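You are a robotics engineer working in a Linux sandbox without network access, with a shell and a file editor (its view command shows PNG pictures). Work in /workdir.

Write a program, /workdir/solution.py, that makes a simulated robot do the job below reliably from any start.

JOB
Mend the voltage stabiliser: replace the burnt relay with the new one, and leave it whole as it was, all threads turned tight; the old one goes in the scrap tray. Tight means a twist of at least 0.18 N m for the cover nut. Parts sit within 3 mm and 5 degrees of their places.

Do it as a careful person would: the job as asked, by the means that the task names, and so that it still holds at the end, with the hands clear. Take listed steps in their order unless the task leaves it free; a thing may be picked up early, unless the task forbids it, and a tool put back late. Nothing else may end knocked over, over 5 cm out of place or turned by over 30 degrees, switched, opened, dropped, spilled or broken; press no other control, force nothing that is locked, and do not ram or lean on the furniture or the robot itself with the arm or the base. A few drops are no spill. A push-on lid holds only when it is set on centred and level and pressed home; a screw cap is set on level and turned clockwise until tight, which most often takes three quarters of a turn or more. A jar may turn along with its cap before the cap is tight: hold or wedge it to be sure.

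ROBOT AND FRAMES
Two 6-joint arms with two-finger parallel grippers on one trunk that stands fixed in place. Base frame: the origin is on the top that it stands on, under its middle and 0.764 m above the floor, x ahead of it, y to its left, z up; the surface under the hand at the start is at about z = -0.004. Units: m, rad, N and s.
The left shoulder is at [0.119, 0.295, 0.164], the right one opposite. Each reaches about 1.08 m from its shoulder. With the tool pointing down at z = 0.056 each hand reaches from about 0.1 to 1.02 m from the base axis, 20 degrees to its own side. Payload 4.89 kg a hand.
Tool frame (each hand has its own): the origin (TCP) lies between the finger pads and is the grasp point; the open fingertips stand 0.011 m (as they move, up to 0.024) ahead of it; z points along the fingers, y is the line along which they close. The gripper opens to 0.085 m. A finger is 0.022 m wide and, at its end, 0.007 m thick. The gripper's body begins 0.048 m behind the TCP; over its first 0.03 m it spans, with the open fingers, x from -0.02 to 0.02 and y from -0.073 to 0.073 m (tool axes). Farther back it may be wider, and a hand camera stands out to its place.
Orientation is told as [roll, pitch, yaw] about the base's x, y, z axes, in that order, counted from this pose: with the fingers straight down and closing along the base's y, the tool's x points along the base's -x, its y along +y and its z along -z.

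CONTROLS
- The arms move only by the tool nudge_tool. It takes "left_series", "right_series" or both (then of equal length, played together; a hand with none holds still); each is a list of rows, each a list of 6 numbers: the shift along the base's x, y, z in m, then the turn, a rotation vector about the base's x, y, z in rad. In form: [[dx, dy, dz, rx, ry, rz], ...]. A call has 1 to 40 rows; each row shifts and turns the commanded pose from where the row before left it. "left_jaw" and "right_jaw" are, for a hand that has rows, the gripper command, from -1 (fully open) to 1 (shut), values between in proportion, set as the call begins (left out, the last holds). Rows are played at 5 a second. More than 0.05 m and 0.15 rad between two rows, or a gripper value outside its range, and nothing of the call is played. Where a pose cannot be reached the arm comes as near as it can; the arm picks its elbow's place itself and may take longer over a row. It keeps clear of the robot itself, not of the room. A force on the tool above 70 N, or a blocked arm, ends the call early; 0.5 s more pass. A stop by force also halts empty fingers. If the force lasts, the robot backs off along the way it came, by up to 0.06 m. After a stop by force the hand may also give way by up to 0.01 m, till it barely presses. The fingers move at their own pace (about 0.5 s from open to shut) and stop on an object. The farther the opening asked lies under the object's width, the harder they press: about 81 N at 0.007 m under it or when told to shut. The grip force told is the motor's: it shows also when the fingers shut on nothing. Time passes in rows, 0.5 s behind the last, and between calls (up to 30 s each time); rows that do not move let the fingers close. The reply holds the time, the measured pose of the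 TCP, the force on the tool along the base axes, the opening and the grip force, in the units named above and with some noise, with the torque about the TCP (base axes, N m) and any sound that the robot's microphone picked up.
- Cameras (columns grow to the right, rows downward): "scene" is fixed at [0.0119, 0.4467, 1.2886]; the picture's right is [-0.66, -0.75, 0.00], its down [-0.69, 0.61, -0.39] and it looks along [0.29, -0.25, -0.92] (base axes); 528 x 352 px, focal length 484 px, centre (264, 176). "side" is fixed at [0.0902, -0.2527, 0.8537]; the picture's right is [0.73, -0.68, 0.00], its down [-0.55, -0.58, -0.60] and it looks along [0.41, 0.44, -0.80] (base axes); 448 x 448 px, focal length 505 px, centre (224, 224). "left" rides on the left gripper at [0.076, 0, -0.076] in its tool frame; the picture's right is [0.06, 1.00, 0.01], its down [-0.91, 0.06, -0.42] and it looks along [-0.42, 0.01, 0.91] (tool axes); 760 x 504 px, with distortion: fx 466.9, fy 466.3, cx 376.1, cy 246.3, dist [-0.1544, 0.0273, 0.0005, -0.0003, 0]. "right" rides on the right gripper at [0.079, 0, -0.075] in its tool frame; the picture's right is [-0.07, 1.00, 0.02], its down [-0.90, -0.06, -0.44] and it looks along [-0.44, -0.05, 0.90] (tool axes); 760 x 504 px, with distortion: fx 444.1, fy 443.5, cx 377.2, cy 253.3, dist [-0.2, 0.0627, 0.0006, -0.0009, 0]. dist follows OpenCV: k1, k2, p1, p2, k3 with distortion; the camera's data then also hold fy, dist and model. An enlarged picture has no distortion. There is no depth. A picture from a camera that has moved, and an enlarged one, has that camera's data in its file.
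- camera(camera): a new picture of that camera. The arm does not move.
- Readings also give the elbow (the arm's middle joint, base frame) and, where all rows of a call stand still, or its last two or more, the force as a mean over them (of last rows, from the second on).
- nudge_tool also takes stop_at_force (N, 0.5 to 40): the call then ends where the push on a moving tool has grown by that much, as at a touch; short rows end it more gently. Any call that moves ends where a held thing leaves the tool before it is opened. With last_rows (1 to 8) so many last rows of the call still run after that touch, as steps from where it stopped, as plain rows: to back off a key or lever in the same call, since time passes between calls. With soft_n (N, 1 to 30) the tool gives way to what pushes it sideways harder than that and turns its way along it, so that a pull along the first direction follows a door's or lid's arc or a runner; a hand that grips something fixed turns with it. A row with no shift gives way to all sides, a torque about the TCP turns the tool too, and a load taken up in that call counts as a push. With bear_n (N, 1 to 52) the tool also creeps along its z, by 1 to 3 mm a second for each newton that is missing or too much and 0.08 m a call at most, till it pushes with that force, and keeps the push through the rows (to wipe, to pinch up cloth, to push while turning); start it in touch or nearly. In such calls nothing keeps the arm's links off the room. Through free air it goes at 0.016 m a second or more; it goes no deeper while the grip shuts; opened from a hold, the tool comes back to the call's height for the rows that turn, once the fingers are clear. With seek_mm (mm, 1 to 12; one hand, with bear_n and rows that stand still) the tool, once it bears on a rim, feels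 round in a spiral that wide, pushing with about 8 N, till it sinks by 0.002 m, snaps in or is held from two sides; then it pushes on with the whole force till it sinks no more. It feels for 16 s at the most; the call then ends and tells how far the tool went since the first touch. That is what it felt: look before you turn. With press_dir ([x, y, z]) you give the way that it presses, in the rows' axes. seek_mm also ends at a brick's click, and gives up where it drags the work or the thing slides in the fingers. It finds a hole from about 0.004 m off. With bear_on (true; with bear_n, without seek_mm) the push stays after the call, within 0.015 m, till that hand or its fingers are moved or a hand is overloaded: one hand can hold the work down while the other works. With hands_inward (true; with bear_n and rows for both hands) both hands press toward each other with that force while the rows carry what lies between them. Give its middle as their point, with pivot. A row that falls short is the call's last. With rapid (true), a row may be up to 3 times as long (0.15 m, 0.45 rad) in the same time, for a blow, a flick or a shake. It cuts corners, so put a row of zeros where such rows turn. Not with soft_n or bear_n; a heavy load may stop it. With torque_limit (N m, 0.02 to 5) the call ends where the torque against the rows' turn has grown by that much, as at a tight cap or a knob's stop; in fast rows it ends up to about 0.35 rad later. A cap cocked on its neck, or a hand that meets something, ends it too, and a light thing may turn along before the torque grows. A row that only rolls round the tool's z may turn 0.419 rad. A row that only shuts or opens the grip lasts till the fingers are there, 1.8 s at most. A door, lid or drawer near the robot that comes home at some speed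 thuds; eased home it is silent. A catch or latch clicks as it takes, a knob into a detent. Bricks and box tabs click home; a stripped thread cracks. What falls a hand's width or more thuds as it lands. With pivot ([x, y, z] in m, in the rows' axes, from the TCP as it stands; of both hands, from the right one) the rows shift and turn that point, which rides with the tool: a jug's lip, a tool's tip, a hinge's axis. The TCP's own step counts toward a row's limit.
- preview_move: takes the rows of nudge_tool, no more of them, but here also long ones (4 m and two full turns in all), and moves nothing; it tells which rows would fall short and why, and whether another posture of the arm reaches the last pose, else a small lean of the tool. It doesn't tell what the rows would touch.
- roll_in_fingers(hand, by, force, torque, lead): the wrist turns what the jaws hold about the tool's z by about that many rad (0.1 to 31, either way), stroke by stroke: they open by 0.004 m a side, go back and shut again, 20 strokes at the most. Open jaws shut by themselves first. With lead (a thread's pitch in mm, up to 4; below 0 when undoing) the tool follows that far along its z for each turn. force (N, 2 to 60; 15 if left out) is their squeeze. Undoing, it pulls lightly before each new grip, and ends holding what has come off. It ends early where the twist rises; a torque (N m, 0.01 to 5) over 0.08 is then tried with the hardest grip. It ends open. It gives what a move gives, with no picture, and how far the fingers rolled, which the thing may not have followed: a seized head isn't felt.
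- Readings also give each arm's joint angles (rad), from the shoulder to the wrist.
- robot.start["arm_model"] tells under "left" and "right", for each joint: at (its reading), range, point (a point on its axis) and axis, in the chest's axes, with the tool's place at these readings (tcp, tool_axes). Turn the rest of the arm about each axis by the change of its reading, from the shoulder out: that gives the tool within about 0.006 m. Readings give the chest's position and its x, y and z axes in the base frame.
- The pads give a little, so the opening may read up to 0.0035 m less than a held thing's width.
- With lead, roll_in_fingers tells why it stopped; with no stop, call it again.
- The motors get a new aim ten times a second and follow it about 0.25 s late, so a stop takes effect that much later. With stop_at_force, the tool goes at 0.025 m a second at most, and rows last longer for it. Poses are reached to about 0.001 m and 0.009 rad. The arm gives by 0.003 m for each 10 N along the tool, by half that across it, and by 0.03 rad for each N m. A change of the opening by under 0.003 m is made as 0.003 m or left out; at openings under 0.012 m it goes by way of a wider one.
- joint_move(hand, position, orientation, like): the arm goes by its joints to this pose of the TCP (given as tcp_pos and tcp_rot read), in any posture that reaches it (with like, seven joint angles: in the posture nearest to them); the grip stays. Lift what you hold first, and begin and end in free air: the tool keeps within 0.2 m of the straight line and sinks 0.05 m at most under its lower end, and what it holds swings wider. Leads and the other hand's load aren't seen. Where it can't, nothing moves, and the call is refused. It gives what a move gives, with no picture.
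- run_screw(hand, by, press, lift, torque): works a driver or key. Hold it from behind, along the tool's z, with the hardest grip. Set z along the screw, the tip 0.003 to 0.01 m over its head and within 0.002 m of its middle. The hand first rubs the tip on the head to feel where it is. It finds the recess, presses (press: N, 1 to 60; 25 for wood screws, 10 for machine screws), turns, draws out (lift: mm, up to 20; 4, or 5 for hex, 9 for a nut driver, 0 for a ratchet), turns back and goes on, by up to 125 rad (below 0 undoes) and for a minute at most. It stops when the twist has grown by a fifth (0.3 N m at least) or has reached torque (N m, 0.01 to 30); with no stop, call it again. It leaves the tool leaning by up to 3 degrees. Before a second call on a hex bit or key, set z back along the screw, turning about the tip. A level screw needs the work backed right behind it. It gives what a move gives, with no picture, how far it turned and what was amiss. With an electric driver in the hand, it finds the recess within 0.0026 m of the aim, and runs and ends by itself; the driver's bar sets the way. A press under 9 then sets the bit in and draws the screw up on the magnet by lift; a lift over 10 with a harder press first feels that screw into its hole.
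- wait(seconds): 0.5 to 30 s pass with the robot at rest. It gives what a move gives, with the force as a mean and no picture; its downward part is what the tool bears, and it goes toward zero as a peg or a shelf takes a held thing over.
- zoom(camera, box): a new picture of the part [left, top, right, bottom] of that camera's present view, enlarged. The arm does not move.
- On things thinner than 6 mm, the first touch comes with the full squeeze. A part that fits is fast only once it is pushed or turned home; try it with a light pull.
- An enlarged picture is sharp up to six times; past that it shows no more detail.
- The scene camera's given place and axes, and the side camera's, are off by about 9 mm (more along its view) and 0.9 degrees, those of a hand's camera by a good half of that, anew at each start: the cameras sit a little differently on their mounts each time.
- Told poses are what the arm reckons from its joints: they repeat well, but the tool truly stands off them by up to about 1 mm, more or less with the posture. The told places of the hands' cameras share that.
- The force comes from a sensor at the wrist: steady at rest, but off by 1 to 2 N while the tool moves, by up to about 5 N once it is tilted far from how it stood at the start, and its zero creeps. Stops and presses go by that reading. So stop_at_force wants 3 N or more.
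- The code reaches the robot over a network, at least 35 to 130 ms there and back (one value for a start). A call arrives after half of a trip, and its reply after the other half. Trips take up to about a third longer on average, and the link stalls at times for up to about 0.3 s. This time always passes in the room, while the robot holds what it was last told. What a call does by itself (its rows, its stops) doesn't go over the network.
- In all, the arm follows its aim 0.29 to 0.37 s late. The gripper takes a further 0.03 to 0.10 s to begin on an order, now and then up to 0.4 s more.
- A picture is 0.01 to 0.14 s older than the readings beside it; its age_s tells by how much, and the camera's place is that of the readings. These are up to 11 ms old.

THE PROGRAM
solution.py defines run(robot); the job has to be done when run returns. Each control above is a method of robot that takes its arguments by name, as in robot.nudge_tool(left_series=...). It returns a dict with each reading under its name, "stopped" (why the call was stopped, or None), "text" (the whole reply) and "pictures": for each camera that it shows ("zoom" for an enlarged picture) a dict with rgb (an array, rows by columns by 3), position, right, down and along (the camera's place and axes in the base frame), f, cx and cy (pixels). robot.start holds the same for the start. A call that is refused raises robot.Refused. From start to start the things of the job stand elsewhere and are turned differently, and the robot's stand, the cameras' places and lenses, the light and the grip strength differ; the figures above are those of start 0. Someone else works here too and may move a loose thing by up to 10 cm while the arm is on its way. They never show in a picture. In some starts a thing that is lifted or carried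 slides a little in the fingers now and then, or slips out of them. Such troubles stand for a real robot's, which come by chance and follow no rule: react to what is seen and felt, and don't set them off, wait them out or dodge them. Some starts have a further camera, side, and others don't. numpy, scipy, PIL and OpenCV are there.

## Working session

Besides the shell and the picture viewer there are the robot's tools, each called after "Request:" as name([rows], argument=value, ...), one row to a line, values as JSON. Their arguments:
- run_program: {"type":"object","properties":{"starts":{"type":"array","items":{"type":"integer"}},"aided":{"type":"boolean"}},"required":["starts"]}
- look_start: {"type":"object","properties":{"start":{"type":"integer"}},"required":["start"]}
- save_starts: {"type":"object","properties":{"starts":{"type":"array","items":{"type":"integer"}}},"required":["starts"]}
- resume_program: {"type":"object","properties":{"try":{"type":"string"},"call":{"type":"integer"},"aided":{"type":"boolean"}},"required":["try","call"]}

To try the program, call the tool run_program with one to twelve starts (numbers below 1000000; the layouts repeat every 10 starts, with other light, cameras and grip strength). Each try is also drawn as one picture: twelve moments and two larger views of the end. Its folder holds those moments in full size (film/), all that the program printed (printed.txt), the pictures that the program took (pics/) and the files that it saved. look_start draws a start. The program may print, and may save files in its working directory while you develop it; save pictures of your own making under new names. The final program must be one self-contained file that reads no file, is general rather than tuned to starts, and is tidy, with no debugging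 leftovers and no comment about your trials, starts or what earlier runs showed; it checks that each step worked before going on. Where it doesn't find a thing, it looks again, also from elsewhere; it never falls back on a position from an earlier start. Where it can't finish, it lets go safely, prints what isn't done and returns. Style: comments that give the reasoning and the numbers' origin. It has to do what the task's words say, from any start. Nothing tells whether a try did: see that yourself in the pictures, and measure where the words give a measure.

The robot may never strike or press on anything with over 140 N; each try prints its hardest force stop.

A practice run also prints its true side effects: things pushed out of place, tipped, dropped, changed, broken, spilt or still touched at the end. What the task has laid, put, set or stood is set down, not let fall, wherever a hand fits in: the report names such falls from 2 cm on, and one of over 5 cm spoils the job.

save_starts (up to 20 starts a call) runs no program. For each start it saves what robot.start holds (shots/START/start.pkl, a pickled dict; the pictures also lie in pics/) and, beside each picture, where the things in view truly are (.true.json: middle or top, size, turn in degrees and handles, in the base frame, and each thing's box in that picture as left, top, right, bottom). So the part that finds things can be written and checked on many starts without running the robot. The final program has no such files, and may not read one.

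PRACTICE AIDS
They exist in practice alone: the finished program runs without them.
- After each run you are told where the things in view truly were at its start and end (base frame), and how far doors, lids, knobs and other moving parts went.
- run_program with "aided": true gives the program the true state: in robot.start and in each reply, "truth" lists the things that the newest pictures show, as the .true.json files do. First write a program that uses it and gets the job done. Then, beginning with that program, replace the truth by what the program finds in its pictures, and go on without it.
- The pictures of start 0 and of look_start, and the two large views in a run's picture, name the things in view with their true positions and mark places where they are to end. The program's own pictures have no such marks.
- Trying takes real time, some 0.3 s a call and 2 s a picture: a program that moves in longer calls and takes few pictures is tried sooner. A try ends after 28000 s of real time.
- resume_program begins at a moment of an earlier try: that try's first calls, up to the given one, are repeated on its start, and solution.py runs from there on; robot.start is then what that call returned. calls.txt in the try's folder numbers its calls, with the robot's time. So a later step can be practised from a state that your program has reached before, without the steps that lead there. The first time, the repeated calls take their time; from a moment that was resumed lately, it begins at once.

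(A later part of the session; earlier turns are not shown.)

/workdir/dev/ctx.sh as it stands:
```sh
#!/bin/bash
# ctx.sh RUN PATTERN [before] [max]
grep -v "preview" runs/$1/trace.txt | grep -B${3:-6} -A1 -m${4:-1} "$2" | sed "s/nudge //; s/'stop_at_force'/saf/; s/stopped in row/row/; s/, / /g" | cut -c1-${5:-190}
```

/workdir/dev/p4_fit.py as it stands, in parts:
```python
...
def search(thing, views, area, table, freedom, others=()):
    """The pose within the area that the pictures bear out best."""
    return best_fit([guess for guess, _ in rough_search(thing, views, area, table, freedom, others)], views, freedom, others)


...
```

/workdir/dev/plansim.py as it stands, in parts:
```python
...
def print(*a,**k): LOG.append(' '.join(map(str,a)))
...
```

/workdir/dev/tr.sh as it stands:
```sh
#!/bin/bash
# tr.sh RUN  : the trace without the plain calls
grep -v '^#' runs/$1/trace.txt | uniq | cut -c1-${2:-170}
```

Request:
run_program(starts=[10,11,13,14,16,18], aided=true)

```text
start 10: the program ran to its end; ended at 1900 s after 1037 calls; force stops 0; side effects: none; picture: runs/026_start10/film.png
truly, at the start (base frame, m): stabiliser chassis middle [0.413, 0.147, 0.042], turned -110.0 degrees; stabiliser cover middle [0.412, 0.147, 0.052], turned -110.0 degrees; new relay middle [0.314, -0.081, 0.009], turned -75.0 degrees; cover nut middle [0.451, 0.133, 0.084], turned -110.0 degrees; scrap top [0.364, 0.345, 0.0], turned -91.0 degrees; stabiliser leaflet middle [0.688, 0.032, 0.128], turned -90.0 degrees; scrap tray middle [0.364, 0.345, 0.01], turned -91.0 degrees; white lamp wire middle [0.777, 0.795, 0.206]
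truly, at the end (base frame, m): stabiliser chassis middle [0.414, 0.14, 0.042], turned -108.0 degrees; stabiliser cover middle [0.383, -0.245, 0.045], turned -141.0 degrees; new relay middle [0.387, 0.103, 0.04], turned 72.0 degrees; cover nut middle [0.48, -0.119, 0.004], turned 151.0 degrees; burnt relay middle [0.364, 0.346, 0.021], turned -127.0 degrees; scrap top [0.364, 0.345, 0.0], turned -91.0 degrees; white lamp wire middle [0.777, 0.795, 0.206]; scrap tray middle [0.364, 0.345, 0.01], turned -91.0 degrees
FORCED nut on its side | FORCED nut on its side | FORCED nut on its side | Beginning afresh: the cover slipped out of the fingers. | Beginning afresh: the push didn't build up. | Not done: plug the new relay in; put the cover on; screw the nut tight.

start 11: the program ran to its end; ended at 2311 s after 1204 calls; force stops 0; side effects: none; picture: runs/026_start11/film.png
truly, at the start (base frame, m): stabiliser chassis middle [0.401, 0.114, 0.036], turned -83.0 degrees; stabiliser cover middle [0.401, 0.114, 0.046], turned -83.0 degrees; new relay middle [0.321, -0.072, 0.004], turned -105.0 degrees; cover nut middle [0.441, 0.118, 0.079], turned -109.0 degrees; scrap top [0.28, 0.369, -0.005], turned -70.0 degrees; stabiliser leaflet middle [0.661, 0.241, 0.123], turned -84.0 degrees; scrap tray middle [0.28, 0.369, 0.005], turned -70.0 degrees; white lamp wire middle [0.73, 0.823, 0.201]
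truly, at the end (base frame, m): stabiliser chassis middle [0.405, 0.104, 0.036], turned -94.0 degrees; stabiliser cover middle [0.225, 0.06, 0.04], turned -84.0 degrees; new relay middle [0.479, -0.06, 0.012], turned -93.0 degrees; cover nut middle [0.457, 0.279, -0.001], turned -133.0 degrees; burnt relay middle [0.285, 0.367, 0.011], turned -129.0 degrees; scrap top [0.28, 0.369, -0.005], turned -69.0 degrees; white lamp wire middle [0.73, 0.823, 0.201]
FORCED nut on its side | Beginning afresh: the right hand has no room to get there. | FORCED nut on its side | Beginning afresh: the right hand has no room to get there. | Beginning afresh: the new relay didn't find the socket. | Not done: plug the new relay in; put the cover on; screw the nut tight.

start 13: the program ran to its end; ended at 708 s after 363 calls; force stops 0; side effects: none; picture: runs/026_start13/film.png
truly, at the start (base frame, m): stabiliser chassis middle [0.35, 0.203, 0.041], turned -79.0 degrees; stabiliser cover middle [0.35, 0.203, 0.051], turned -79.0 degrees; new relay middle [0.297, -0.048, 0.01], turned -88.0 degrees; cover nut middle [0.389, 0.21, 0.083], turned -79.0 degrees; scrap top [0.208, 0.375, 0.001], turned -76.0 degrees; scrap tray middle [0.208, 0.375, 0.012], turned -76.0 degrees
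truly, at the end (base frame, m): stabiliser chassis middle [0.395, 0.215, 0.041], turned -68.0 degrees; stabiliser cover middle [0.394, 0.215, 0.051], turned -68.0 degrees; new relay middle [0.259, -0.062, 0.018], turned -56.0 degrees; cover nut middle [0.538, 0.248, 0.009], turned 29.0 degrees; scrap top [0.208, 0.375, 0.001], turned -76.0 degrees; white lamp wire middle [0.64, 0.889, 0.207]; old tape strip middle [0.277, -0.363, -0.001]
Beginning afresh: the fingers lost the nut. | Beginning afresh: the right hand has no room to get there. | Beginning afresh: the right hand has no room to get there. | Beginning afresh: the right hand has no room to get there. | Beginning afresh: the right hand has no room to get there. | Not done: take the nut off; take the cover off; put the burnt relay in the scrap tray; plug the new relay in;

start 14: the program ran to its end; ended at 1476 s after 790 calls; force stops 0; side effects: none; picture: runs/026_start14/film.png
truly, at the start (base frame, m): stabiliser chassis middle [0.322, 0.217, 0.045], turned -115.0 degrees; stabiliser cover middle [0.322, 0.217, 0.055], turned -115.0 degrees; new relay middle [0.281, -0.044, 0.011], turned -95.0 degrees; cover nut middle [0.36, 0.199, 0.088], turned -115.0 degrees; scrap top [0.202, 0.388, 0.001], turned -91.0 degrees; white lamp wire middle [0.659, 0.898, 0.207]; taped tail of the lead middle [0.462, 0.947, 0.0]; stabiliser leaflet middle [0.642, 0.111, 0.13], turned -64.0 degrees; scrap tray middle [0.202, 0.388, 0.013], turned -91.0 degrees
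truly, at the end (base frame, m): 
FORCED nut on its side | FORCED nut on its side | Beginning afresh: the right hand has no room to get there. | FORCED nut on its side | Beginning afresh: the push didn't build up. | Not done: plug the new relay in; put the cover on; screw the nut tight.

start 16: the program ran to its end; ended at 1016 s after 561 calls; force stops 0; side effects: none; picture: runs/026_start16/film.png
truly, at the start (base frame, m): stabiliser chassis middle [0.313, 0.0, 0.039], turned -64.0 degrees; stabiliser cover middle [0.313, 0.0, 0.049], turned -64.0 degrees; new relay middle [0.187, -0.133, 0.007], turned -95.0 degrees; cover nut middle [0.348, 0.018, 0.08], turned -64.0 degrees; scrap top [0.326, 0.288, -0.002], turned -101.0 degrees; stabiliser leaflet middle [0.531, -0.105, 0.127], turned -106.0 degrees; scrap tray middle [0.326, 0.288, 0.009], turned -101.0 degrees
truly, at the end (base frame, m): 
Beginning afresh: the fingers lost the nut. | Beginning afresh: the right hand has no room to get there. | Beginning afresh: the right hand has no room to get there. | Beginning afresh: the right hand has no room to get there. | Beginning afresh: the right hand has no room to get there. | Not done: put the burnt relay in the scrap tray; plug the new relay in; put the cover on; screw the nut tight.

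start 18: the program ran to its end; ended at 1437 s after 741 calls; force stops 0; side effects: none; picture: runs/026_start18/film.png
truly, at the start (base frame, m): stabiliser chassis middle [0.45, 0.085, 0.044], turned -126.0 degrees; stabiliser cover middle [0.45, 0.085, 0.054], turned -126.0 degrees; new relay middle [0.305, -0.128, 0.012], turned -73.0 degrees; cover nut middle [0.482, 0.062, 0.086], turned 49.0 degrees; scrap top [0.432, 0.3, 0.003], turned -115.0 degrees; stabiliser leaflet middle [0.698, 0.003, 0.131], turned -85.0 degrees; scrap tray middle [0.432, 0.3, 0.014], turned -115.0 degrees; white lamp wire middle [0.873, 0.688, 0.209]
truly, at the end (base frame, m): stabiliser chassis middle [0.449, 0.087, 0.044], turned -127.0 degrees; stabiliser cover middle [0.265, 0.137, 0.047], turned -127.0 degrees; new relay middle [0.261, -0.159, 0.02], turned -73.0 degrees; cover nut middle [0.461, -0.139, 0.007], turned -83.0 degrees; burnt relay middle [0.411, 0.312, 0.019], turned -123.0 degrees; scrap top [0.431, 0.3, 0.003], turned -115.0 degrees
FORCED nut on its side | FORCED nut on its side | FORCED nut on its side | FORCED drop of the old relay at row 10 of 13 | Beginning afresh: the camera couldn't get a view. | Not done: put the burnt relay in the scrap tray; plug the new relay in; put the cover on; screw the nut tight.
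```

```bash
cd /workdir && cat tmp/ps_2.txt | cut -c1-330; dev/ctx.sh 026_start10 "push didn" 10 1 200; echo; dev/ctx.sh 026_start14 "push didn" 8 1 200
```

```text
304 take_cover_off cpu 13 rows 1776 DROP cover [ 0.09  0.18 -0.  ] [0. 0. 1.] gap 0.028 the right hand has no room to get there.    at take_cover_off > stand_aside > take > grip > grip > approach
306 stand_new_relay_up cpu 1187 rows 2485 DROP new relay [ 0.23 -0.13 -0.01] [0. 0. 1.] gap 0.027 DROP new relay [ 0.15 -0.16  0.04] [ 0.  0. -1.] gap 0.083
313 take_cover_off cpu 15 rows 2354 DROP new relay [ 0.36 -0.14  0.01] [0. 1. 0.] gap 0.099 DROP cover [ 0.16  0.17 -0.  ] [0. 0. 1.] gap 0.022 the right hand has no room to get there.    at take_cover_off > stand_aside > take > grip > grip > approach
314 None cpu 17 rows 2914 DROP burnt relay [ 0.25  0.22 -0.  ] [0. 0. 1.] gap 0.003 the left hand has no room to get there.    at scrap_old_relay > set_down > approach DROP burnt relay [ 0.22  0.15 -0.  ] [0. 0. 1.] gap 0.022
319 take_cover_off cpu 27 rows 2133 DROP new relay [ 0.23 -0.02  0.01] [0. 1. 0.] gap 0.076 DROP cover [ 0.19  0.1  -0.01] [0. 0. 1.] gap 0.050 the right hand has no room to get there.    at take_cover_off > stand_aside > take > grip > grip > approach
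325 take_cover_off cpu 14 rows 1894 DROP cover [ 0.16  0.2  -0.01] [0. 0. 1.] gap 0.011 the right hand has no room to get there.    at take_cover_off > stand_aside > take > grip > grip > approach
333 take_cover_off cpu 16 rows 2003 DROP cover [ 0.23  0.21 -0.  ] [0. 0. 1.] gap 0.026 the right hand has no room to get there.    at take_cover_off > stand_aside > take > grip > grip > approach
344 take_cover_off cpu 12 rows 1835 DROP nut [0.37 0.12 0.01] [-1.  0.  0.] gap 0.007 DROP cover [ 0.17  0.26 -0.  ] [0. 0. 1.] gap 0.005 the right hand has no room to get there.    at take_cover_off > stand_aside > take > grip > grip > approach
378 scrap_old_relay cpu 30 rows 4188 DROP nut [ 0.57 -0.02  0.01] [-1.  0.  0.] gap 0.010 DROP burnt relay [0.37 0.14 0.01] [0. 1. 0.] gap 0.006 the left hand has no room to get there.    at scrap_old_relay > take > grip > grip > approach
386 put_cover_on cpu 25 rows 3660 DROP cover [ 0.19  0.14 -0.01] [0. 0. 1.] gap 0.022 DROP cover [ 0.14  0.11 -0.01] [0. 0. 1.] gap 0.030 the right hand has no room to get there.    at put_cover_on > stand_aside > take > grip > grip > approach
394 take_cover_off cpu 16 rows 1791 DROP cover [ 0.12  0.22 -0.  ] [0. 0. 1.] gap 0.023 the right hand has no room to get there.    at take_cover_off > stand_aside > take > grip > grip > approach
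396 take_cover_off cpu 31 rows 2528 DROP cover [ 0.18 -0.12 -0.01] [0. 0. 1.] gap 0.008 the right hand has no room to get there.    at take_cover_off > stand_aside > take > grip > grip > approach
failed 11 of 100 cpu [  14.97   26.2  1186.52] rows [2396.  3054.9 4188. ] pics [ 60.  75. 153.]
#921 t1686 r [0.4208 0.1698 0.1898] [-0.003 -0.101 -0.614] F [0.7 1.2 0.9] T [-0.13 0.09 0.0] w 0.0 48.1 {'right_jaw': 1.0}  
#922 t1690 r [0.3854 0.1034 0.1199] [-0.004 0.0 0.792] F [0.2 1.5 1.0] T [-0.19 0.02 0.02] w 0.0 48.5   
#923 t1691 r [0.3854 0.1034 0.1199] [-0.003 0.0 0.791] F [0.1 1.5 1.0] T [-0.19 0.0 0.02] w 0.0 47.7   
#924 t1693 r [0.3857 0.1032 0.0949] [-0.003 0.0 0.791] F [0.8 1.1 0.7] T [-0.15 0.09 0.01] w 0.0 47.7 {saf: 6}  
#925 t1694 r [0.3857 0.1033 0.0912] [-0.003 0.0 0.791] F [1.2 1.4 1.3] T [-0.14 0.08 0.03] w 0.0 48.2 {saf: 4} row 5 (right hand): TOUCH 
#926 t1696 r [0.386 0.1034 0.091] [-0.005 0.002 0.792] F [-0.6 -1.0 14.4] T [-0.32 0.19 0.03] w 0.0 82.7   
#927 t1698 r [0.386 0.1034 0.09] [-0.005 0.002 0.79] F [-1.9 -2.6 25.0] T [-0.39 0.17 0.02] w 0.0 82.7   
#928 t1699 r [0.3865 0.1029 0.0853] [-0.007 0.002 0.791] F [-2.2 -5.6 29.1] T [-0.35 0.18 0.05] w 0.0 82.5  heard: snap 
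#929 t1701 r [0.3864 0.1028 0.0852] [-0.007 0.0 0.793] F [-4.8 -8.9 43.3] T [-0.38 0.28 0.03] w 0.0 82.9   
#930 t1703 r [0.3864 0.1027 0.0852] [-0.007 -0.002 0.793] F [-7.1 -11.1 54.6] T [-0.48 0.31 0.03] w 0.0 82.6   
Beginning afresh: the push didn't build up.
      at plug_new_relay_in:1563 > press:229 > keep_pressing:242

#442 t843 r [0.2884 0.1825 0.1209] [-0.004 -0.002 0.997] F [1.1 -0.7 -0.2] T [0.11 0.17 0.01] w 0.0 33.7   
#443 t845 r [0.2886 0.1824 0.096] [-0.004 -0.002 0.997] F [1.0 -0.9 -0.4] T [0.13 0.15 0.04] w 0.0 33.0 {saf: 6}  
#444 t846 r [0.2886 0.1826 0.0923] [0.004 0.003 0.997] F [0.8 -0.8 0.6] T [0.15 0.11 0.03] w 0.0 33.1 {saf: 4} row 4 (right hand): TOUCH 
#445 t848 r [0.2888 0.1829 0.0922] [0.002 0.005 0.997] F [-0.7 -3.5 13.5] T [-0.04 0.18 0.02] w 0.0 32.7   
#446 t849 r [0.2889 0.1828 0.0885] [0.004 0.003 0.997] F [-1.3 -3.5 19.0] T [-0.03 0.24 0.01] w 0.0 33.6  heard: snap 
#447 t851 r [0.2889 0.1829 0.0885] [0.002 0.005 0.997] F [-4.1 -9.2 31.7] T [-0.15 0.25 0.02] w 0.0 32.9   
#448 t853 r [0.2889 0.1828 0.0884] [0.002 0.003 0.997] F [-6.0 -12.9 45.6] T [-0.21 0.32 0.02] w 0.0 32.5   
#449 t854 r [0.2888 0.1828 0.0884] [0.002 0.003 0.997] F [-7.5 -15.0 54.6] T [-0.28 0.31 0.0] w 0.0 33.2   
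Beginning afresh: the push didn't build up.
      at plug_new_relay_in:1563 > press:229 > keep_pressing:242
```

```bash
cd /workdir && dev/ctx.sh 026_start13 "lost the nut" 14 1 220; dev/tr.sh 026_start13 | sed -n 12,34p; echo; dev/ctx.sh 026_start16 "lost the nut" 8 1 220; dev/tr.sh 026_start16 | sed -n 12,44p
```

```text
#160 t310 l [0.2914 0.224 0.099] [-0.019 -0.773 0.437] F [-7.2 1.3 14.2] T [-0.08 -0.21 -0.14] w 0.0 43.4   
#161 t312 l [0.2914 0.2241 0.0989] [-0.024 -0.771 0.438] F [-11.1 -1.1 20.6] T [-0.17 -0.17 -0.17] w 0.0 42.4   
#162 t315 r [0.3886 0.2111 0.1069] [0.0 -0.002 0.682] F [-0.4 -0.1 -0.6] T [0.03 -0.06 -0.01] w 0.0376 0.0 {'right_jaw': 0.106}  OTHER [-11.2 -1.1 20.3]
#163 t318 r [0.3883 0.2091 0.1074] [0.002 -0.007 -2.532] F [-3.1 -5.7 0.6] T [-0.1 0.01 -0.02] w 0.0241 53.2 {'right_jaw': 1.0}  OTHER [-10.9 -1.2 20.3]
#164 t320 r [0.3883 0.2096 0.1101] [0.007 -0.002 -2.527] F [-1.5 -4.0 1.1] T [-0.04 -0.07 0.0] w 0.0241 52.2 {saf: 4} row 4 (right hand): TOUCH 
#165 t322 l [0.2917 0.2241 0.099] [-0.024 -0.776 0.44] F [-7.5 1.7 14.2] T [-0.06 -0.29 -0.16] w 0.0 42.8   OTHER [-3.4 -4.9 0.6]
#166 t323 l [0.2917 0.2242 0.0989] [-0.03 -0.777 0.443] F [-11.2 -1.7 21.1] T [-0.13 -0.24 -0.16] w 0.0 42.8   OTHER [-3.3 -4.8 -0.1]
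#167 t327 r [0.3901 0.2117 0.1072] [-0.003 0.003 0.679] F [-0.5 -0.6 0.1] T [0.1 -0.07 0.01] w 0.0376 0.0 {'right_jaw': 0.106}  OTHER [-10.8 -1.7 21.0]
#168 t330 r [0.3881 0.2091 0.1073] [-0.003 -0.002 -2.531] F [-2.7 -7.9 1.8] T [-0.1 0.01 -0.01] w 0.0244 53.0 {'right_jaw': 1.0}  OTHER [-9.8 -1.6 21.0]
#169 t332 r [0.389 0.2111 0.1126] [-0.005 -0.002 -2.527] F [-0.9 -0.1 3.8] T [0.04 -0.03 0.0] w 0.0244 52.5 {saf: 4} row 4 (right hand): TOUCH 
#170 t333 l [0.292 0.2243 0.0989] [-0.03 -0.782 0.443] F [-7.4 1.3 14.7] T [-0.05 -0.29 -0.14] w 0.0 43.0   
#171 t335 l [0.292 0.2244 0.0989] [-0.035 -0.78 0.447] F [-11.0 -1.7 21.2] T [-0.13 -0.24 -0.18] w 0.0 42.7   
#172 t338 r [0.3893 0.2109 0.1052] [-0.003 0.002 0.677] F [-0.4 -0.1 0.4] T [0.05 -0.06 0.0] w 0.038 0.0 {'right_jaw': 0.106}  OTHER [-10.6 -1.7 21.2]
#173 t342 r [0.3891 0.2095 0.1061] [0.005 0.0 -2.534] F [0.0 -3.2 -2.7] T [-0.05 -0.01 -0.1] w 0.0053 51.2 {'right_jaw': 1.0}  OTHER [-9.5 -1.0 21.0]
Beginning afresh: the fingers lost the nut.
      at _take_nut_off:1667 > take_nut_off:1464 > unscrew_nut:1429
   refit new relay 0.70 97 @[260 -61  17] tilt 0 ERR [ 0.6  0.6 -0.9] yaw -0.2 truetilt 0
== done: stand the new relay up 166.3
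   refit cover 0.77 209 @[350 203  50] tilt 0 ERR [ 0.   0.  -1.1] yaw 0.3 truetilt 0
   refit nut 0.78 81 @[389 211  82] tilt 0 ERR [-0.1  0.6 -1.4] yaw -4.5 truetilt 0
   glance nut 0.83 29 @[389 211  82] tilt 0 ERR [-0.1  0.8 -1.4] yaw -5.8 truetilt 0
Beginning afresh: the fingers lost the nut.
      at _take_nut_off:1667 > take_nut_off:1464 > unscrew_nut:1429
   refit cover 0.22 -38 @[341 193  44] tilt 4 ERR [-52.8 -22.4  -7. ] yaw -0.0 truetilt 0
   searched cover 0.71 176 @[394 215  50] tilt 0 ERR [ 0.3 -0.1 -1.1] yaw 0.0 truetilt 0
   refit cover 0.77 219 @[394 215  50] tilt 0 ERR [ 0.4 -0.1 -1.2] yaw 0.0 truetilt 0
   refit nut 0.43 5 @[386 215  70] tilt 27 ERR [-152.2  -32.8   61.4] yaw -69.8 truetilt 90
   refit nut 0.27 -5 @[387 206  90] tilt 47 ERR [-151.3  -41.8   81. ] yaw 40.7 truetilt 90
   searched nut 0.55 36 @[540 245   4] tilt 28 ERR [ 2.3 -3.1 -4.6] yaw -14.1 truetilt 90
   refit nut 0.60 55 @[540 246   3] tilt 15 ERR [ 2.3 -2.1 -5.5] yaw -21.6 truetilt 90
Beginning afresh: the right hand has no room to get there.
      at _take_nut_off:1667 > take_nut_off:1462 > stand_aside:1316 > take:1161 > grip:1147 > approach:930
   refit nut 0.60 55 @[540 246   4] tilt 16 ERR [ 2.4 -2.2 -4.7] yaw -22.9 truetilt 90
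Beginning afresh: the right hand has no room to get there.
      at _take_nut_off:1667 > take_nut_off:1462 > stand_aside:1316 > take:1161 > grip:1147 > approach:930
   refit nut 0.59 54 @[540 246   4] tilt 15 ERR [ 2.3 -1.9 -5.4] yaw -25.9 truetilt 90
Beginning afresh: the right hand has no room to get there.
      at _take_nut_off:1667 > take_nut_off:1462 > stand_aside:1316 > take:1161 > grip:1147 > approach:930
   refit nut 0.64 63 @[540 246   4] tilt 15 ERR [ 2.3 -2.2 -5.1] yaw -26.3 truetilt 90

#175 t329 l [0.2415 0.0406 0.0965] [-0.011 -0.796 -0.585] F [-2.4 2.9 17.0] T [0.05 -0.06 0.06] w 0.0 75.4   OTHER [5.7 0.5 -0.1]
#176 t333 r [0.3465 0.0172 0.1053] [-0.012 -0.005 0.105] F [-0.1 0.3 0.2] T [-0.05 -0.01 -0.01] w 0.0382 0.0 {'right_jaw': 0.106}  OTHER [-2.2 2.8 17.2]
#177 t336 r [0.3495 0.0183 0.1063] [-0.004 0.007 -2.705] F [9.1 1.0 0.3] T [-0.02 -0.13 0.0] w 0.0242 85.5 {'right_jaw': 1.0}  OTHER [-2.3 3.0 17.0]
#178 t338 r [0.3484 0.0183 0.1107] [-0.007 0.004 -2.704] F [0.6 0.0 4.1] T [0.02 -0.05 0.01] w 0.0242 85.2 {saf: 4} row 4 (right hand): TOUCH 
#179 t340 l [0.2416 0.0403 0.0966] [-0.011 -0.801 -0.583] F [-2.0 1.9 10.8] T [0.07 0.0 0.07] w 0.0 76.1   
#180 t341 l [0.2416 0.0403 0.0964] [-0.01 -0.805 -0.583] F [-2.5 2.7 16.4] T [0.05 -0.06 0.08] w 0.0 75.5   
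#181 t344 r [0.3467 0.0167 0.1036] [0.003 -0.009 0.115] F [0.1 0.2 0.2] T [-0.01 0.03 0.02] w 0.0382 0.0 {'right_jaw': 0.106}  OTHER [-2.4 2.7 16.5]
#182 t349 r [0.3479 0.0173 0.1044] [0.003 -0.004 -2.702] F [0.4 1.2 -2.5] T [-0.11 -0.07 -0.03] w 0.0051 83.9 {'right_jaw': 1.0}  OTHER [-1.4 1.9 16.3]
Beginning afresh: the fingers lost the nut.
      at _take_nut_off:1667 > take_nut_off:1464 > unscrew_nut:1429
   refit new relay 0.70 121 @[ 240 -219   15] tilt 0 ERR [-0.1  0.4  0.2] yaw -0.3 truetilt 0
== done: stand the new relay up 181.6
   refit cover 0.72 215 @[313   0  48] tilt 0 ERR [-0.1  0.2 -0.9] yaw 0.1 truetilt 0
   refit nut 0.85 92 @[348  18  80] tilt 0 ERR [ 0.3 -0.4 -0.4] yaw 1.3 truetilt 0
   glance nut 0.70 22 @[348  18  80] tilt 0 ERR [ 0.4 -0.4 -0.4] yaw 1.9 truetilt 0
Beginning afresh: the fingers lost the nut.
      at _take_nut_off:1667 > take_nut_off:1464 > unscrew_nut:1429
   refit cover 0.23 -38 @[331   7  54] tilt 9 ERR [15.9  7.1  4.6] yaw 3.5 truetilt 0
   searched cover 0.72 199 @[338  11  48] tilt 0 ERR [22.9 11.5 -1.2] yaw 8.4 truetilt 0
   refit cover 0.73 225 @[338  12  48] tilt 0 ERR [23.  11.5 -0.9] yaw 8.3 truetilt 0
   refit nut 0.38 17 @[337   6  93] tilt 64 ERR [-43.  -37.4  26.7] yaw -7.6 truetilt 169
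   refit nut 0.96 2 @[330  14  63] tilt 38 ERR [-50.  -28.5  -3.3] yaw 89.5 truetilt 169
   searched nut 0.79 76 @[459 125  -2] tilt 44 ERR [ 78.6  81.7 -67.7] yaw -85.2 truetilt 169
   refit nut 0.61 73 @[458 124  -2] tilt 0 ERR [ 77.5  81.3 -68.2] yaw -65.6 truetilt 169
== done: take the nut off 431.6
   refit cover 0.76 253 @[338  12  48] tilt 0 ERR [23.  11.7 -1.2] yaw 8.4 truetilt 0
   glance cover 0.79 53 @[338  12  48] tilt 0 ERR [22.7 11.5 -1.2] yaw 8.3 truetilt 0
   refit cover 0.78 260 @[524 245  42] tilt 0 ERR [208.7 245.1  -7.2] yaw 38.4 truetilt 0
== done: take the cover off 492.2
   tray 0.73 @[326 289   9] tilt 0 ERR [0.5 0.7 0. ] yaw 0.8 truetilt 0
   refit chassis 0.85 570 @[337  11  38] tilt 0 ERR [24.3 11.4 -0.8] yaw 8.4 truetilt 0
Beginning afresh: the right hand has no room to get there.
      at scrap_old_relay:1543 > pull_old_relay:1520 > approach:930
   tray 0.73 @[325 288   9] tilt 0 ERR [-0.5  0.3  0. ] yaw 0.5 truetilt 0
   refit chassis 0.85 567 @[337  12  38] tilt 0 ERR [24.3 11.5 -0.7] yaw 8.5 truetilt 0
Beginning afresh: the right hand has no room to get there.
      at scrap_old_relay:1543 > pull_old_relay:1520 > approach:930
   tray 0.73 @[326 288   9] tilt 0 ERR [ 0.1 -0.1  0. ] yaw 0.3 truetilt 0
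   refit chassis 0.85 573 @[337  12  38] tilt 0 ERR [24.2 11.6 -0.5] yaw 8.5 truetilt 0
Beginning afresh: the right hand has no room to get there.
      at scrap_old_relay:1543 > pull_old_relay:1520 > approach:930
   tray 0.73 @[326 288   9] tilt 0 ERR [ 0.1 -0.4  0. ] yaw 1.2 truetilt 0
   refit chassis 0.85 577 @[337  12  38] tilt 0 ERR [24.4 11.6 -0.6] yaw 8.4 truetilt 0
```

```bash
cd /workdir && cat > tmp/w1.py <<'E'
import glob,re,numpy as np
pat=re.compile(r'#(\d+) t(\d+) nudge (\w) (\[.*?\]) (\[.*?\]) F (\[.*?\]) T (\[.*?\]) w (\S+) (\S+) (.*)')
for f in sorted(glob.glob('runs/02[2-6]*/trace.txt')):
    L=[]
    for l in open(f):
        if l.startswith('== done: take the nut'): break
        m=pat.match(l)
        if m and m[3]=='r': L.append((int(m[1]),eval(m[4]),eval(m[6]),float(m[8]),m[10]))
    out=[]
    for a,b in zip(L,L[1:]):
        if "'stop_at_force': 4" in b[4] and 0.02<b[3]<0.027 and "'right_jaw': 1.0" in a[4] and a[1][2]>0.08:
            out.append('lat %.0f fz %.1f > up %.1f %s lat %.0f fz %.1f'%(np.hypot(*a[2][:2]),a[2][2],1000*(b[1][2]-a[1][2]),'T'+re.search(r'row (\d)',b[4])[1] if 'TOUCH' in b[4] else '-',np.hypot(*b[2][:2]),b[2][2]))
    print(f[5:16],' | '.join(out))
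E
python tmp/w1.py
```

```text
022_start3/ lat 6 fz -0.2 > up 0.0 T3 lat 1 fz 0.2 | lat 6 fz 0.3 > up 0.0 T2 lat 5 fz -0.2 | lat 9 fz -0.1 > up -0.2 T3 lat 5 fz 0.0 | lat 4 fz 0.3 > up 8.0 - lat 0 fz 0.0
022_start4/ lat 2 fz 2.5 > up 0.0 T3 lat 0 fz -0.5 | lat 0 fz -0.1 > up 0.0 T3 lat 0 fz 0.2 | lat 1 fz 0.0 > up 7.1 - lat 0 fz -1.3
022_start5/ lat 4 fz -1.1 > up 0.0 T3 lat 4 fz -1.2 | lat 6 fz -1.5 > up 7.2 - lat 0 fz -1.1
022_start6/ lat 3 fz -0.1 > up 0.0 T3 lat 1 fz 0.0 | lat 1 fz 0.6 > up 0.0 T3 lat 1 fz 0.4 | lat 4 fz 2.6 > up 0.0 T3 lat 1 fz 0.1 | lat 3 fz 2.7 > up 7.1 - lat 1 fz -0.1
022_start7/ lat 5 fz 0.4 > up 0.0 T3 lat 1 fz 0.5 | lat 10 fz 0.8 > up 0.0 T3 lat 4 fz 0.7 | lat 9 fz 0.8 > up -0.1 T3 lat 4 fz 0.0 | lat 8 fz 0.8 > up 0.0 T2 lat 4 fz 1.0 | lat 3 fz 2.5 > up 7.9 - lat 0 fz 0.3
022_start9/ lat 0 fz -0.2 > up 0.0 T3 lat 0 fz -0.1 | lat 3 fz 1.2 > up 0.0 T2 lat 1 fz 0.2 | lat 8 fz -0.2 > up 0.0 T1 lat 3 fz -0.4 | lat 8 fz -0.6 > up 7.3 - lat 0 fz -0.2
023_start20 lat 1 fz -0.3 > up 0.0 T3 lat 1 fz -0.2 | lat 1 fz -0.6 > up 8.1 - lat 1 fz -1.0
023_start21 lat 3 fz 1.0 > up 0.1 T3 lat 0 fz -1.2 | lat 5 fz 0.4 > up 7.6 - lat 0 fz -0.7
023_start22 lat 3 fz 2.1 > up 0.0 T3 lat 4 fz -0.8 | lat 4 fz 1.4 > up 0.0 T1 lat 1 fz -0.4 | lat 7 fz 0.1 > up 7.5 - lat 0 fz 0.3
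023_start23 lat 3 fz 0.3 > up 0.0 T3 lat 1 fz 0.2 | lat 7 fz -0.1 > up 0.0 T2 lat 4 fz -0.1 | lat 10 fz 0.1 > up 0.1 T3 lat 2 fz -0.1 | lat 4 fz 1.6 > up 0.0 T4 lat 4 fz 0.6 | lat 0 fz 3.1 > up 7.3 - lat 0 fz -0.5
023_start24 lat 4 fz 0.3 > up 0.0 T3 lat 2 fz -0.3 | lat 4 fz -0.2 > up 0.0 T3 lat 2 fz 0.0 | lat 2 fz -0.9 > up 7.5 - lat 2 fz -1.0
023_start25 lat 4 fz 0.8 > up -0.1 T3 lat 2 fz 0.4 | lat 6 fz 0.0 > up 7.5 - lat 1 fz -0.5
023_start26 lat 5 fz 0.4 > up 0.0 T3 lat 1 fz 0.3 | lat 7 fz 0.7 > up 0.0 T2 lat 4 fz 0.4 | lat 9 fz 0.7 > up 0.0 T3 lat 4 fz 0.4 | lat 3 fz 3.0 > up 0.0 T2 lat 1 fz 0.4 | lat 4 fz 0.5 > up 7.8 - lat 0 fz -0.2
023_start27 lat 5 fz 0.2 > up 0.0 T3 lat 2 fz 0.0 | lat 5 fz 0.4 > up 0.0 T3 lat 2 fz 0.3 | lat 4 fz 1.0 > up 0.0 T3 lat 5 fz 0.0 | lat 7 fz 3.5 > up 0.0 T3 lat 5 fz 0.5 | lat 4 fz -0.2 > up 7.9 - lat 0 fz -0.4
023_start28 lat 2 fz 0.3 > up 0.0 T3 lat 0 fz 0.3 | lat 3 fz 2.3 > up 0.0 T2 lat 1 fz 0.2 | lat 5 fz 3.8 > up 0.0 T3 lat 1 fz -0.2 | lat 1 fz 0.3 > up 7.8 - lat 1 fz -0.1
023_start29 lat 2 fz 0.3 > up 0.0 T2 lat 1 fz 0.3 | lat 8 fz 0.3 > up 0.0 T3 lat 3 fz 0.5 | lat 11 fz 0.7 > up 0.0 T3 lat 3 fz 1.0 | lat 5 fz 0.3 > up 7.9 - lat 0 fz 0.1
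024_start23 lat 3 fz 0.0 > up 0.0 T3 lat 0 fz 0.0 | lat 7 fz 0.8 > up 0.1 T3 lat 4 fz 0.0 | lat 9 fz -0.1 > up 0.0 T3 lat 4 fz 0.0 | lat 4 fz -0.3 > up 8.1 - lat 0 fz -0.6
024_start30 lat 4 fz 1.8 > up 0.0 T2 lat 1 fz -0.1 | lat 4 fz -0.8 > up 0.0 T3 lat 4 fz -0.3 | lat 3 fz -0.3 > up 7.6 - lat 1 fz -0.7
024_start31 lat 1 fz 2.4 > up 7.5 - lat 1 fz -0.3
024_start32 lat 2 fz -1.0 > up 0.0 T3 lat 1 fz -1.7 | lat 1 fz -0.9 > up 0.0 T3 lat 1 fz -0.8 | lat 1 fz -0.1 > up 8.1 - lat 0 fz -0.5
024_start33 lat 3 fz 2.1 > up 0.0 T3 lat 1 fz -0.1 | lat 4 fz 1.6 > up 0.0 T3 lat 0 fz -0.4 | lat 4 fz 2.3 > up 0.0 T3 lat 0 fz -0.5 | lat 3 fz 2.2 > up 0.0 T1 lat 1 fz 0.2 | lat 1 fz -0.4 > up 7.4 - lat 1 fz -1.0
024_start34 lat 1 fz 2.2 > up 0.0 T3 lat 1 fz -1.2 | lat 5 fz 1.3 > up 0.0 T3 lat 1 fz -0.1 | lat 0 fz 0.0 > up 7.8 - lat 0 fz -0.8
024_start35 lat 1 fz 2.8 > up 0.1 T3 lat 1 fz -0.4 | lat 3 fz -0.1 > up 0.0 T3 lat 1 fz -0.2 | lat 3 fz -0.5 > up 8.6 - lat 0 fz -0.3
024_start36 lat 5 fz -0.5 > up 0.0 T3 lat 1 fz -0.2 | lat 7 fz -0.3 > up 0.1 T2 lat 3 fz -0.6 | lat 6 fz 1.0 > up 0.0 T2 lat 3 fz -0.4 | lat 11 fz -0.6 > up -0.1 T3 lat 2 fz -2.6 | lat 0 fz -0.8 > up 7.7 - lat 1 fz -0.4
024_start37 lat 3 fz -0.1 > up 0.0 T3 lat 2 fz -0.1 | lat 7 fz -0.1 > up 0.0 T2 lat 4 fz 0.1 | lat 7 fz 0.6 > up 0.0 T3 lat 4 fz -1.0 | lat 10 fz 1.3 > up -0.1 T2 lat 4 fz -0.2 | lat 7 fz -0.7 > up 7.7 - lat 1 fz -0.3
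024_start39 lat 1 fz 2.8 > up 0.1 T3 lat 1 fz -0.4 | lat 5 fz 2.3 > up 0.0 T3 lat 1 fz -0.4 | lat 4 fz 0.6 > up 0.0 T3 lat 1 fz -0.2 | lat 0 fz 0.0 > up 7.9 - lat 0 fz -0.3
025_start23 lat 1 fz -0.3 > up 0.0 T2 lat 0 fz -0.2 | lat 6 fz 0.1 > up 0.0 T3 lat 3 fz 0.0 | lat 6 fz 0.0 > up 0.1 T2 lat 2 fz -0.2 | lat 6 fz -0.2 > up 6.9 - lat 1 fz -0.1
025_start33 lat 4 fz -0.5 > up 0.0 T3 lat 0 fz -0.8 | lat 6 fz -0.2 > up 0.0 T1 lat 4 fz -0.5 | lat 7 fz 1.5 > up 0.0 T3 lat 5 fz 0.2 | lat 9 fz -0.3 > up 1.2 T3 lat 1 fz -0.8 | lat 4 fz -0.4 > up 7.7 - lat 1 fz -0.8
025_start35 lat 0 fz -0.3 > up 0.0 T3 lat 1 fz -0.2 | lat 0 fz 1.9 > up 7.3 - lat 0 fz -0.7
025_start37 lat 1 fz 2.1 > up 0.0 T3 lat 1 fz -0.7 | lat 5 fz 0.2 > up 0.0 T3 lat 3 fz -0.5 | lat 7 fz 0.0 > up 0.0 T2 lat 5 fz -0.3 | lat 5 fz 0.0 > up 7.9 - lat 0 fz -0.5
026_start10 lat 1 fz 0.4 > up 0.0 T3 lat 1 fz 0.4 | lat 0 fz 0.5 > up 7.4 - lat 1 fz 0.2
026_start11 lat 5 fz 0.2 > up -0.1 T3 lat 4 fz 2.0 | lat 7 fz -0.1 > up 7.5 - lat 1 fz -0.1
026_start13 lat 3 fz 0.0 > up 0.0 T3 lat 3 fz 0.0 | lat 8 fz -0.4 > up 0.0 T3 lat 3 fz -0.3 | lat 12 fz -0.5 > up -0.3 T3 lat 2 fz -0.3 | lat 6 fz 0.6 > up 2.7 T4 lat 4 fz 1.1 | lat 8 fz 1.8 > up 5.3 T4 lat 1 fz 3.8
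026_start14 lat 3 fz -0.9 > up 0.0 T3 lat 1 fz -0.6 | lat 3 fz -0.3 > up 7.8 - lat 2 fz -0.9
026_start16 lat 3 fz 2.4 > up 0.0 T3 lat 2 fz 0.1 | lat 3 fz 0.1 > up 0.0 T3 lat 1 fz 0.1 | lat 5 fz 0.4 > up 0.0 T3 lat 3 fz 0.3 | lat 6 fz 1.1 > up 0.0 T3 lat 3 fz 0.0 | lat 9 fz 0.3 > up 4.4 T4 lat 1 fz 4.1
026_start18 lat 3 fz -0.3 > up 0.0 T3 lat 2 fz -0.4 | lat 2 fz 0.2 > up 0.1 T2 lat 6 fz 0.5 | lat 5 fz 0.4 > up 0.0 T3 lat 4 fz 0.5 | lat 8 fz -0.1 > up 7.3 - lat 1 fz -0.2
```

View /workdir/runs/026_start13/film.png

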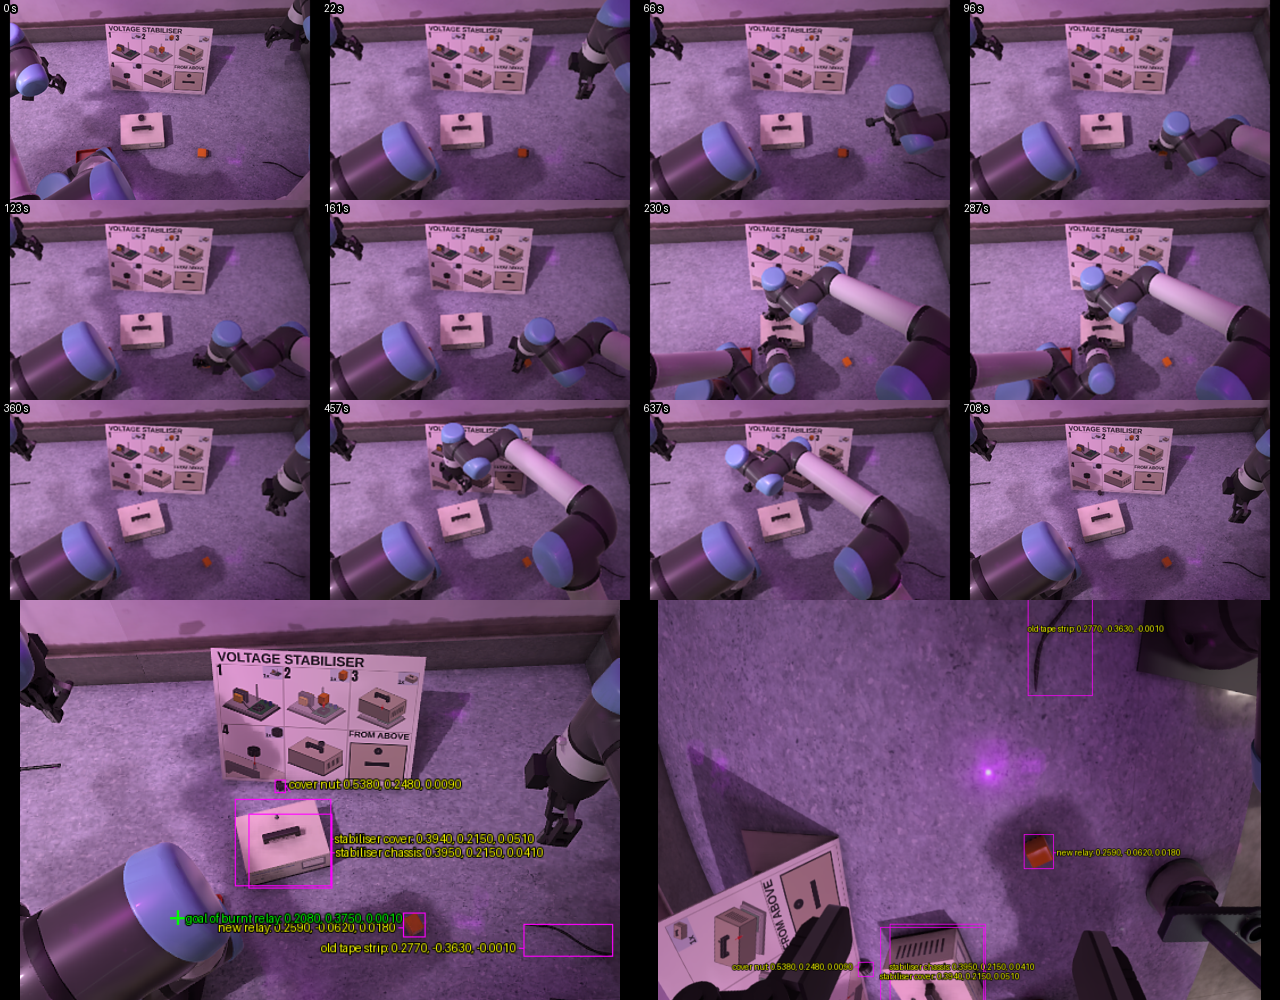

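```bash
cd /workdir && dev/tr.sh 026_start11 140 | sed -n '/FORCED nut/,/take the nut off/p' | head -40;  dev/tr.sh 026_start11 140 | sed -n '/FORCED drop/,/scrap tray/p' | head; dev/ctx.sh 026_start11 "find the socket" 5 1 200; echo; dev/tr.sh 026_start18 140 | sed -n '/FORCED drop/,$p' | head -8; for s in 10 14; do dev/tr.sh 026_start$s 140 | sed -n '/FORCED drop/,/scrap tray/p' | head -14; done
```

```text
FORCED nut on its side
Beginning afresh: the right hand has no room to get there.
      at _take_nut_off:1672 > take:1161 > grip:1147 > approach:930
   refit nut 0.58 64 @[457 279  -1] tilt 0 ERR [ 0.2  0.3 -0.5] yaw 71.3 truetilt 0
FORCED nut on its side
Beginning afresh: the right hand has no room to get there.
      at _take_nut_off:1672 > take:1161 > grip:1147 > approach:930
   refit nut 0.58 66 @[457 279  -1] tilt 0 ERR [ 0.2  0.1 -0.5] yaw 80.0 truetilt 0
FORCED nut on its side
Beginning afresh: the right hand has no room to get there.
      at _take_nut_off:1672 > take:1161 > grip:1147 > approach:930
   refit nut 0.58 64 @[457 279  -1] tilt 0 ERR [ 0.3  0.1 -0.5] yaw 80.1 truetilt 0
== done: take the nut off 366.8
FORCED drop of the old relay at row 9 of 15
Beginning afresh: the burnt relay slipped out of the fingers.
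      at scrap_old_relay:1551 > set_down:1198 > approach:928 > travel:904 > go:206 > _dropping:1690 > play:194
   tray 0.69 @[279 370   5] tilt 0 ERR [-0.9  1.5  0.3] yaw -0.5 truetilt 0
   refit burnt relay 0.09 -72 @[318 283  72] tilt 9 ERR [-46.6  -8.8  65.5] yaw -52.8 truetilt 90
   refit burnt relay 0.09 -47 @[302 289  87] tilt 0 ERR [-62.7  -3.   79.9] yaw 2.4 truetilt 90
   searched burnt relay 0.81 81 @[370 292   0] tilt 0 ERR [ 5.4 -0.5 -6.8] yaw -0.2 truetilt 90
   refit burnt relay 0.47 45 @[370 291   1] tilt 0 ERR [ 5.3 -0.7 -6. ] yaw -0.4 truetilt 90
   refit chassis 0.81 589 @[400 110  35] tilt 0 ERR [ 0.1 -0.3 -0.5] yaw 0.1 truetilt 0
   refit burnt relay 0.47 45 @[370 291   1] tilt 0 ERR [ 5.3 -0.6 -6.2] yaw -0.4 truetilt 90
#561 t1032 r [0.3906 0.0645 0.0691] [0.0 0.002 1.675] F [-1.2 0.2 0.3] T [-0.02 -0.17 0.02] w 0.0324 84.6 {saf: 6}  
#562 t1034 r [0.3905 0.0646 0.0635] [0.0 0.002 1.675] F [-1.1 0.1 1.5] T [0.01 -0.15 0.02] w 0.0324 84.1 {saf: 4} row 6 (right hand): TOUCH 
#563 t1051 r [0.3911 0.0647 0.0623] [0.005 -0.005 1.693] F [-3.3 1.3 7.1] T [0.03 -0.09 -0.03] w 0.0324 84.1 {'bear_n': 8 'seek_mm': 4} the right tool went since the first touch: [0.0003 -0.0001 -0.00
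#564 t1053 r [0.3908 0.0647 0.0632] [0.002 -0.004 1.677] F [-3.1 1.7 3.0] T [0.08 -0.04 -0.01] w 0.0324 84.6   
#565 t1054 r [0.3907 0.0648 0.0631] [-0.002 -0.002 1.677] F [-1.2 0.5 2.6] T [0.03 -0.11 0.0] w 0.0324 84.2 {saf: 7} row 4 (right hand): TOUCH 
Beginning afresh: the new relay didn't find the socket.
      at plug_new_relay_in:1573

FORCED drop of the old relay at row 10 of 13
Beginning afresh: the burnt relay slipped out of the fingers.
      at scrap_old_relay:1551 > set_down:1198 > approach:928 > travel:904 > go:206 > _dropping:1690 > play:194
   tray 0.71 @[431 301  13] tilt 0 ERR [ 0.1  1.2 -0.6] yaw -0.4 truetilt 0
   refit burnt relay 0.08 -65 @[428 302  91] tilt 11 ERR [ 16.8 -10.4  72.5] yaw -25.6 truetilt 90
   refit burnt relay 0.21 -23 @[438 305  87] tilt 11 ERR [27.3 -7.5 68.4] yaw 4.0 truetilt 90
   searched burnt relay 0.32 3 @[362 150  20] tilt 0 ERR [ -48.9 -161.9    0.8] yaw -36.7 truetilt 90
   refit burnt relay 0.25 -7 @[346 150 -10] tilt 105 ERR [ -64.9 -161.9  -28.7] yaw -33.7 truetilt 90
FORCED drop of the old relay at row 2 of 13
Beginning afresh: the burnt relay slipped out of the fingers.
      at scrap_old_relay:1551 > set_down:1198 > approach:928 > travel:904 > go:206 > _dropping:1690 > play:194
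   tray 0.79 @[364 346  11] tilt 0 ERR [-0.   0.6  0.7] yaw -0.6 truetilt 0
   refit burnt relay 0.05 -21 @[386 143 132] tilt 0 ERR [ 68.1 -98.5 113. ] yaw 13.5 truetilt 179
   refit burnt relay 0.18 -32 @[384 138 118] tilt 12 ERR [  65.6 -103.4   99.1] yaw -73.7 truetilt 179
   searched burnt relay 0.43 25 @[320 237  18] tilt 0 ERR [ 1.6 -4.4 -1.5] yaw -5.3 truetilt 179
   refit burnt relay 0.61 140 @[318 242  18] tilt 180 ERR [-0.1  1.1 -1.5] yaw -13.6 truetilt 179
   refit chassis 0.82 569 @[413 147  41] tilt 0 ERR [-0.1 -0.1 -1.2] yaw 0.5 truetilt 0
   refit burnt relay 0.54 107 @[318 242  18] tilt 180 ERR [-0.2  1.3 -1.5] yaw 35.7 truetilt 179
   tray 0.79 @[364 346  11] tilt 0 ERR [0.3 0.7 0.7] yaw -0.6 truetilt 0
   refit burnt relay 0.53 116 @[364 346  18] tilt 180 ERR [ 0.4  0.1 -3.5] yaw -30.5 truetilt 180
== done: put the burnt relay in the scrap tray 904.8
FORCED drop of the old relay at row 16 of 40
Beginning afresh: the burnt relay slipped out of the fingers.
      at scrap_old_relay:1551 > set_down:1198 > approach:928 > travel:904 > go:206 > _dropping:1690 > play:194
   tray 0.63 @[198 392  12] tilt 0 ERR [-4.   4.  -1.1] yaw 2.2 truetilt 0
   refit burnt relay 0.14 -44 @[255 255  90] tilt 69
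   refit burnt relay 0.16 -38 @[261 258  88] tilt 40
   searched burnt relay 0.42 51 @[264 295  11] tilt 90
   refit burnt relay 0.52 85 @[266 293  15] tilt 90
   refit chassis 0.82 554 @[322 217  44] tilt 0 ERR [ 0.2  0.8 -1.4] yaw 0.4 truetilt 0
   refit burnt relay 0.52 85 @[266 293  15] tilt 90
   tray 0.63 @[199 391  12] tilt 0 ERR [-3.4  3.3 -1.1] yaw 2.2 truetilt 0
   refit burnt relay 0.53 85 @[204 386  15] tilt 90
== done: put the burnt relay in the scrap tray 735.4
```

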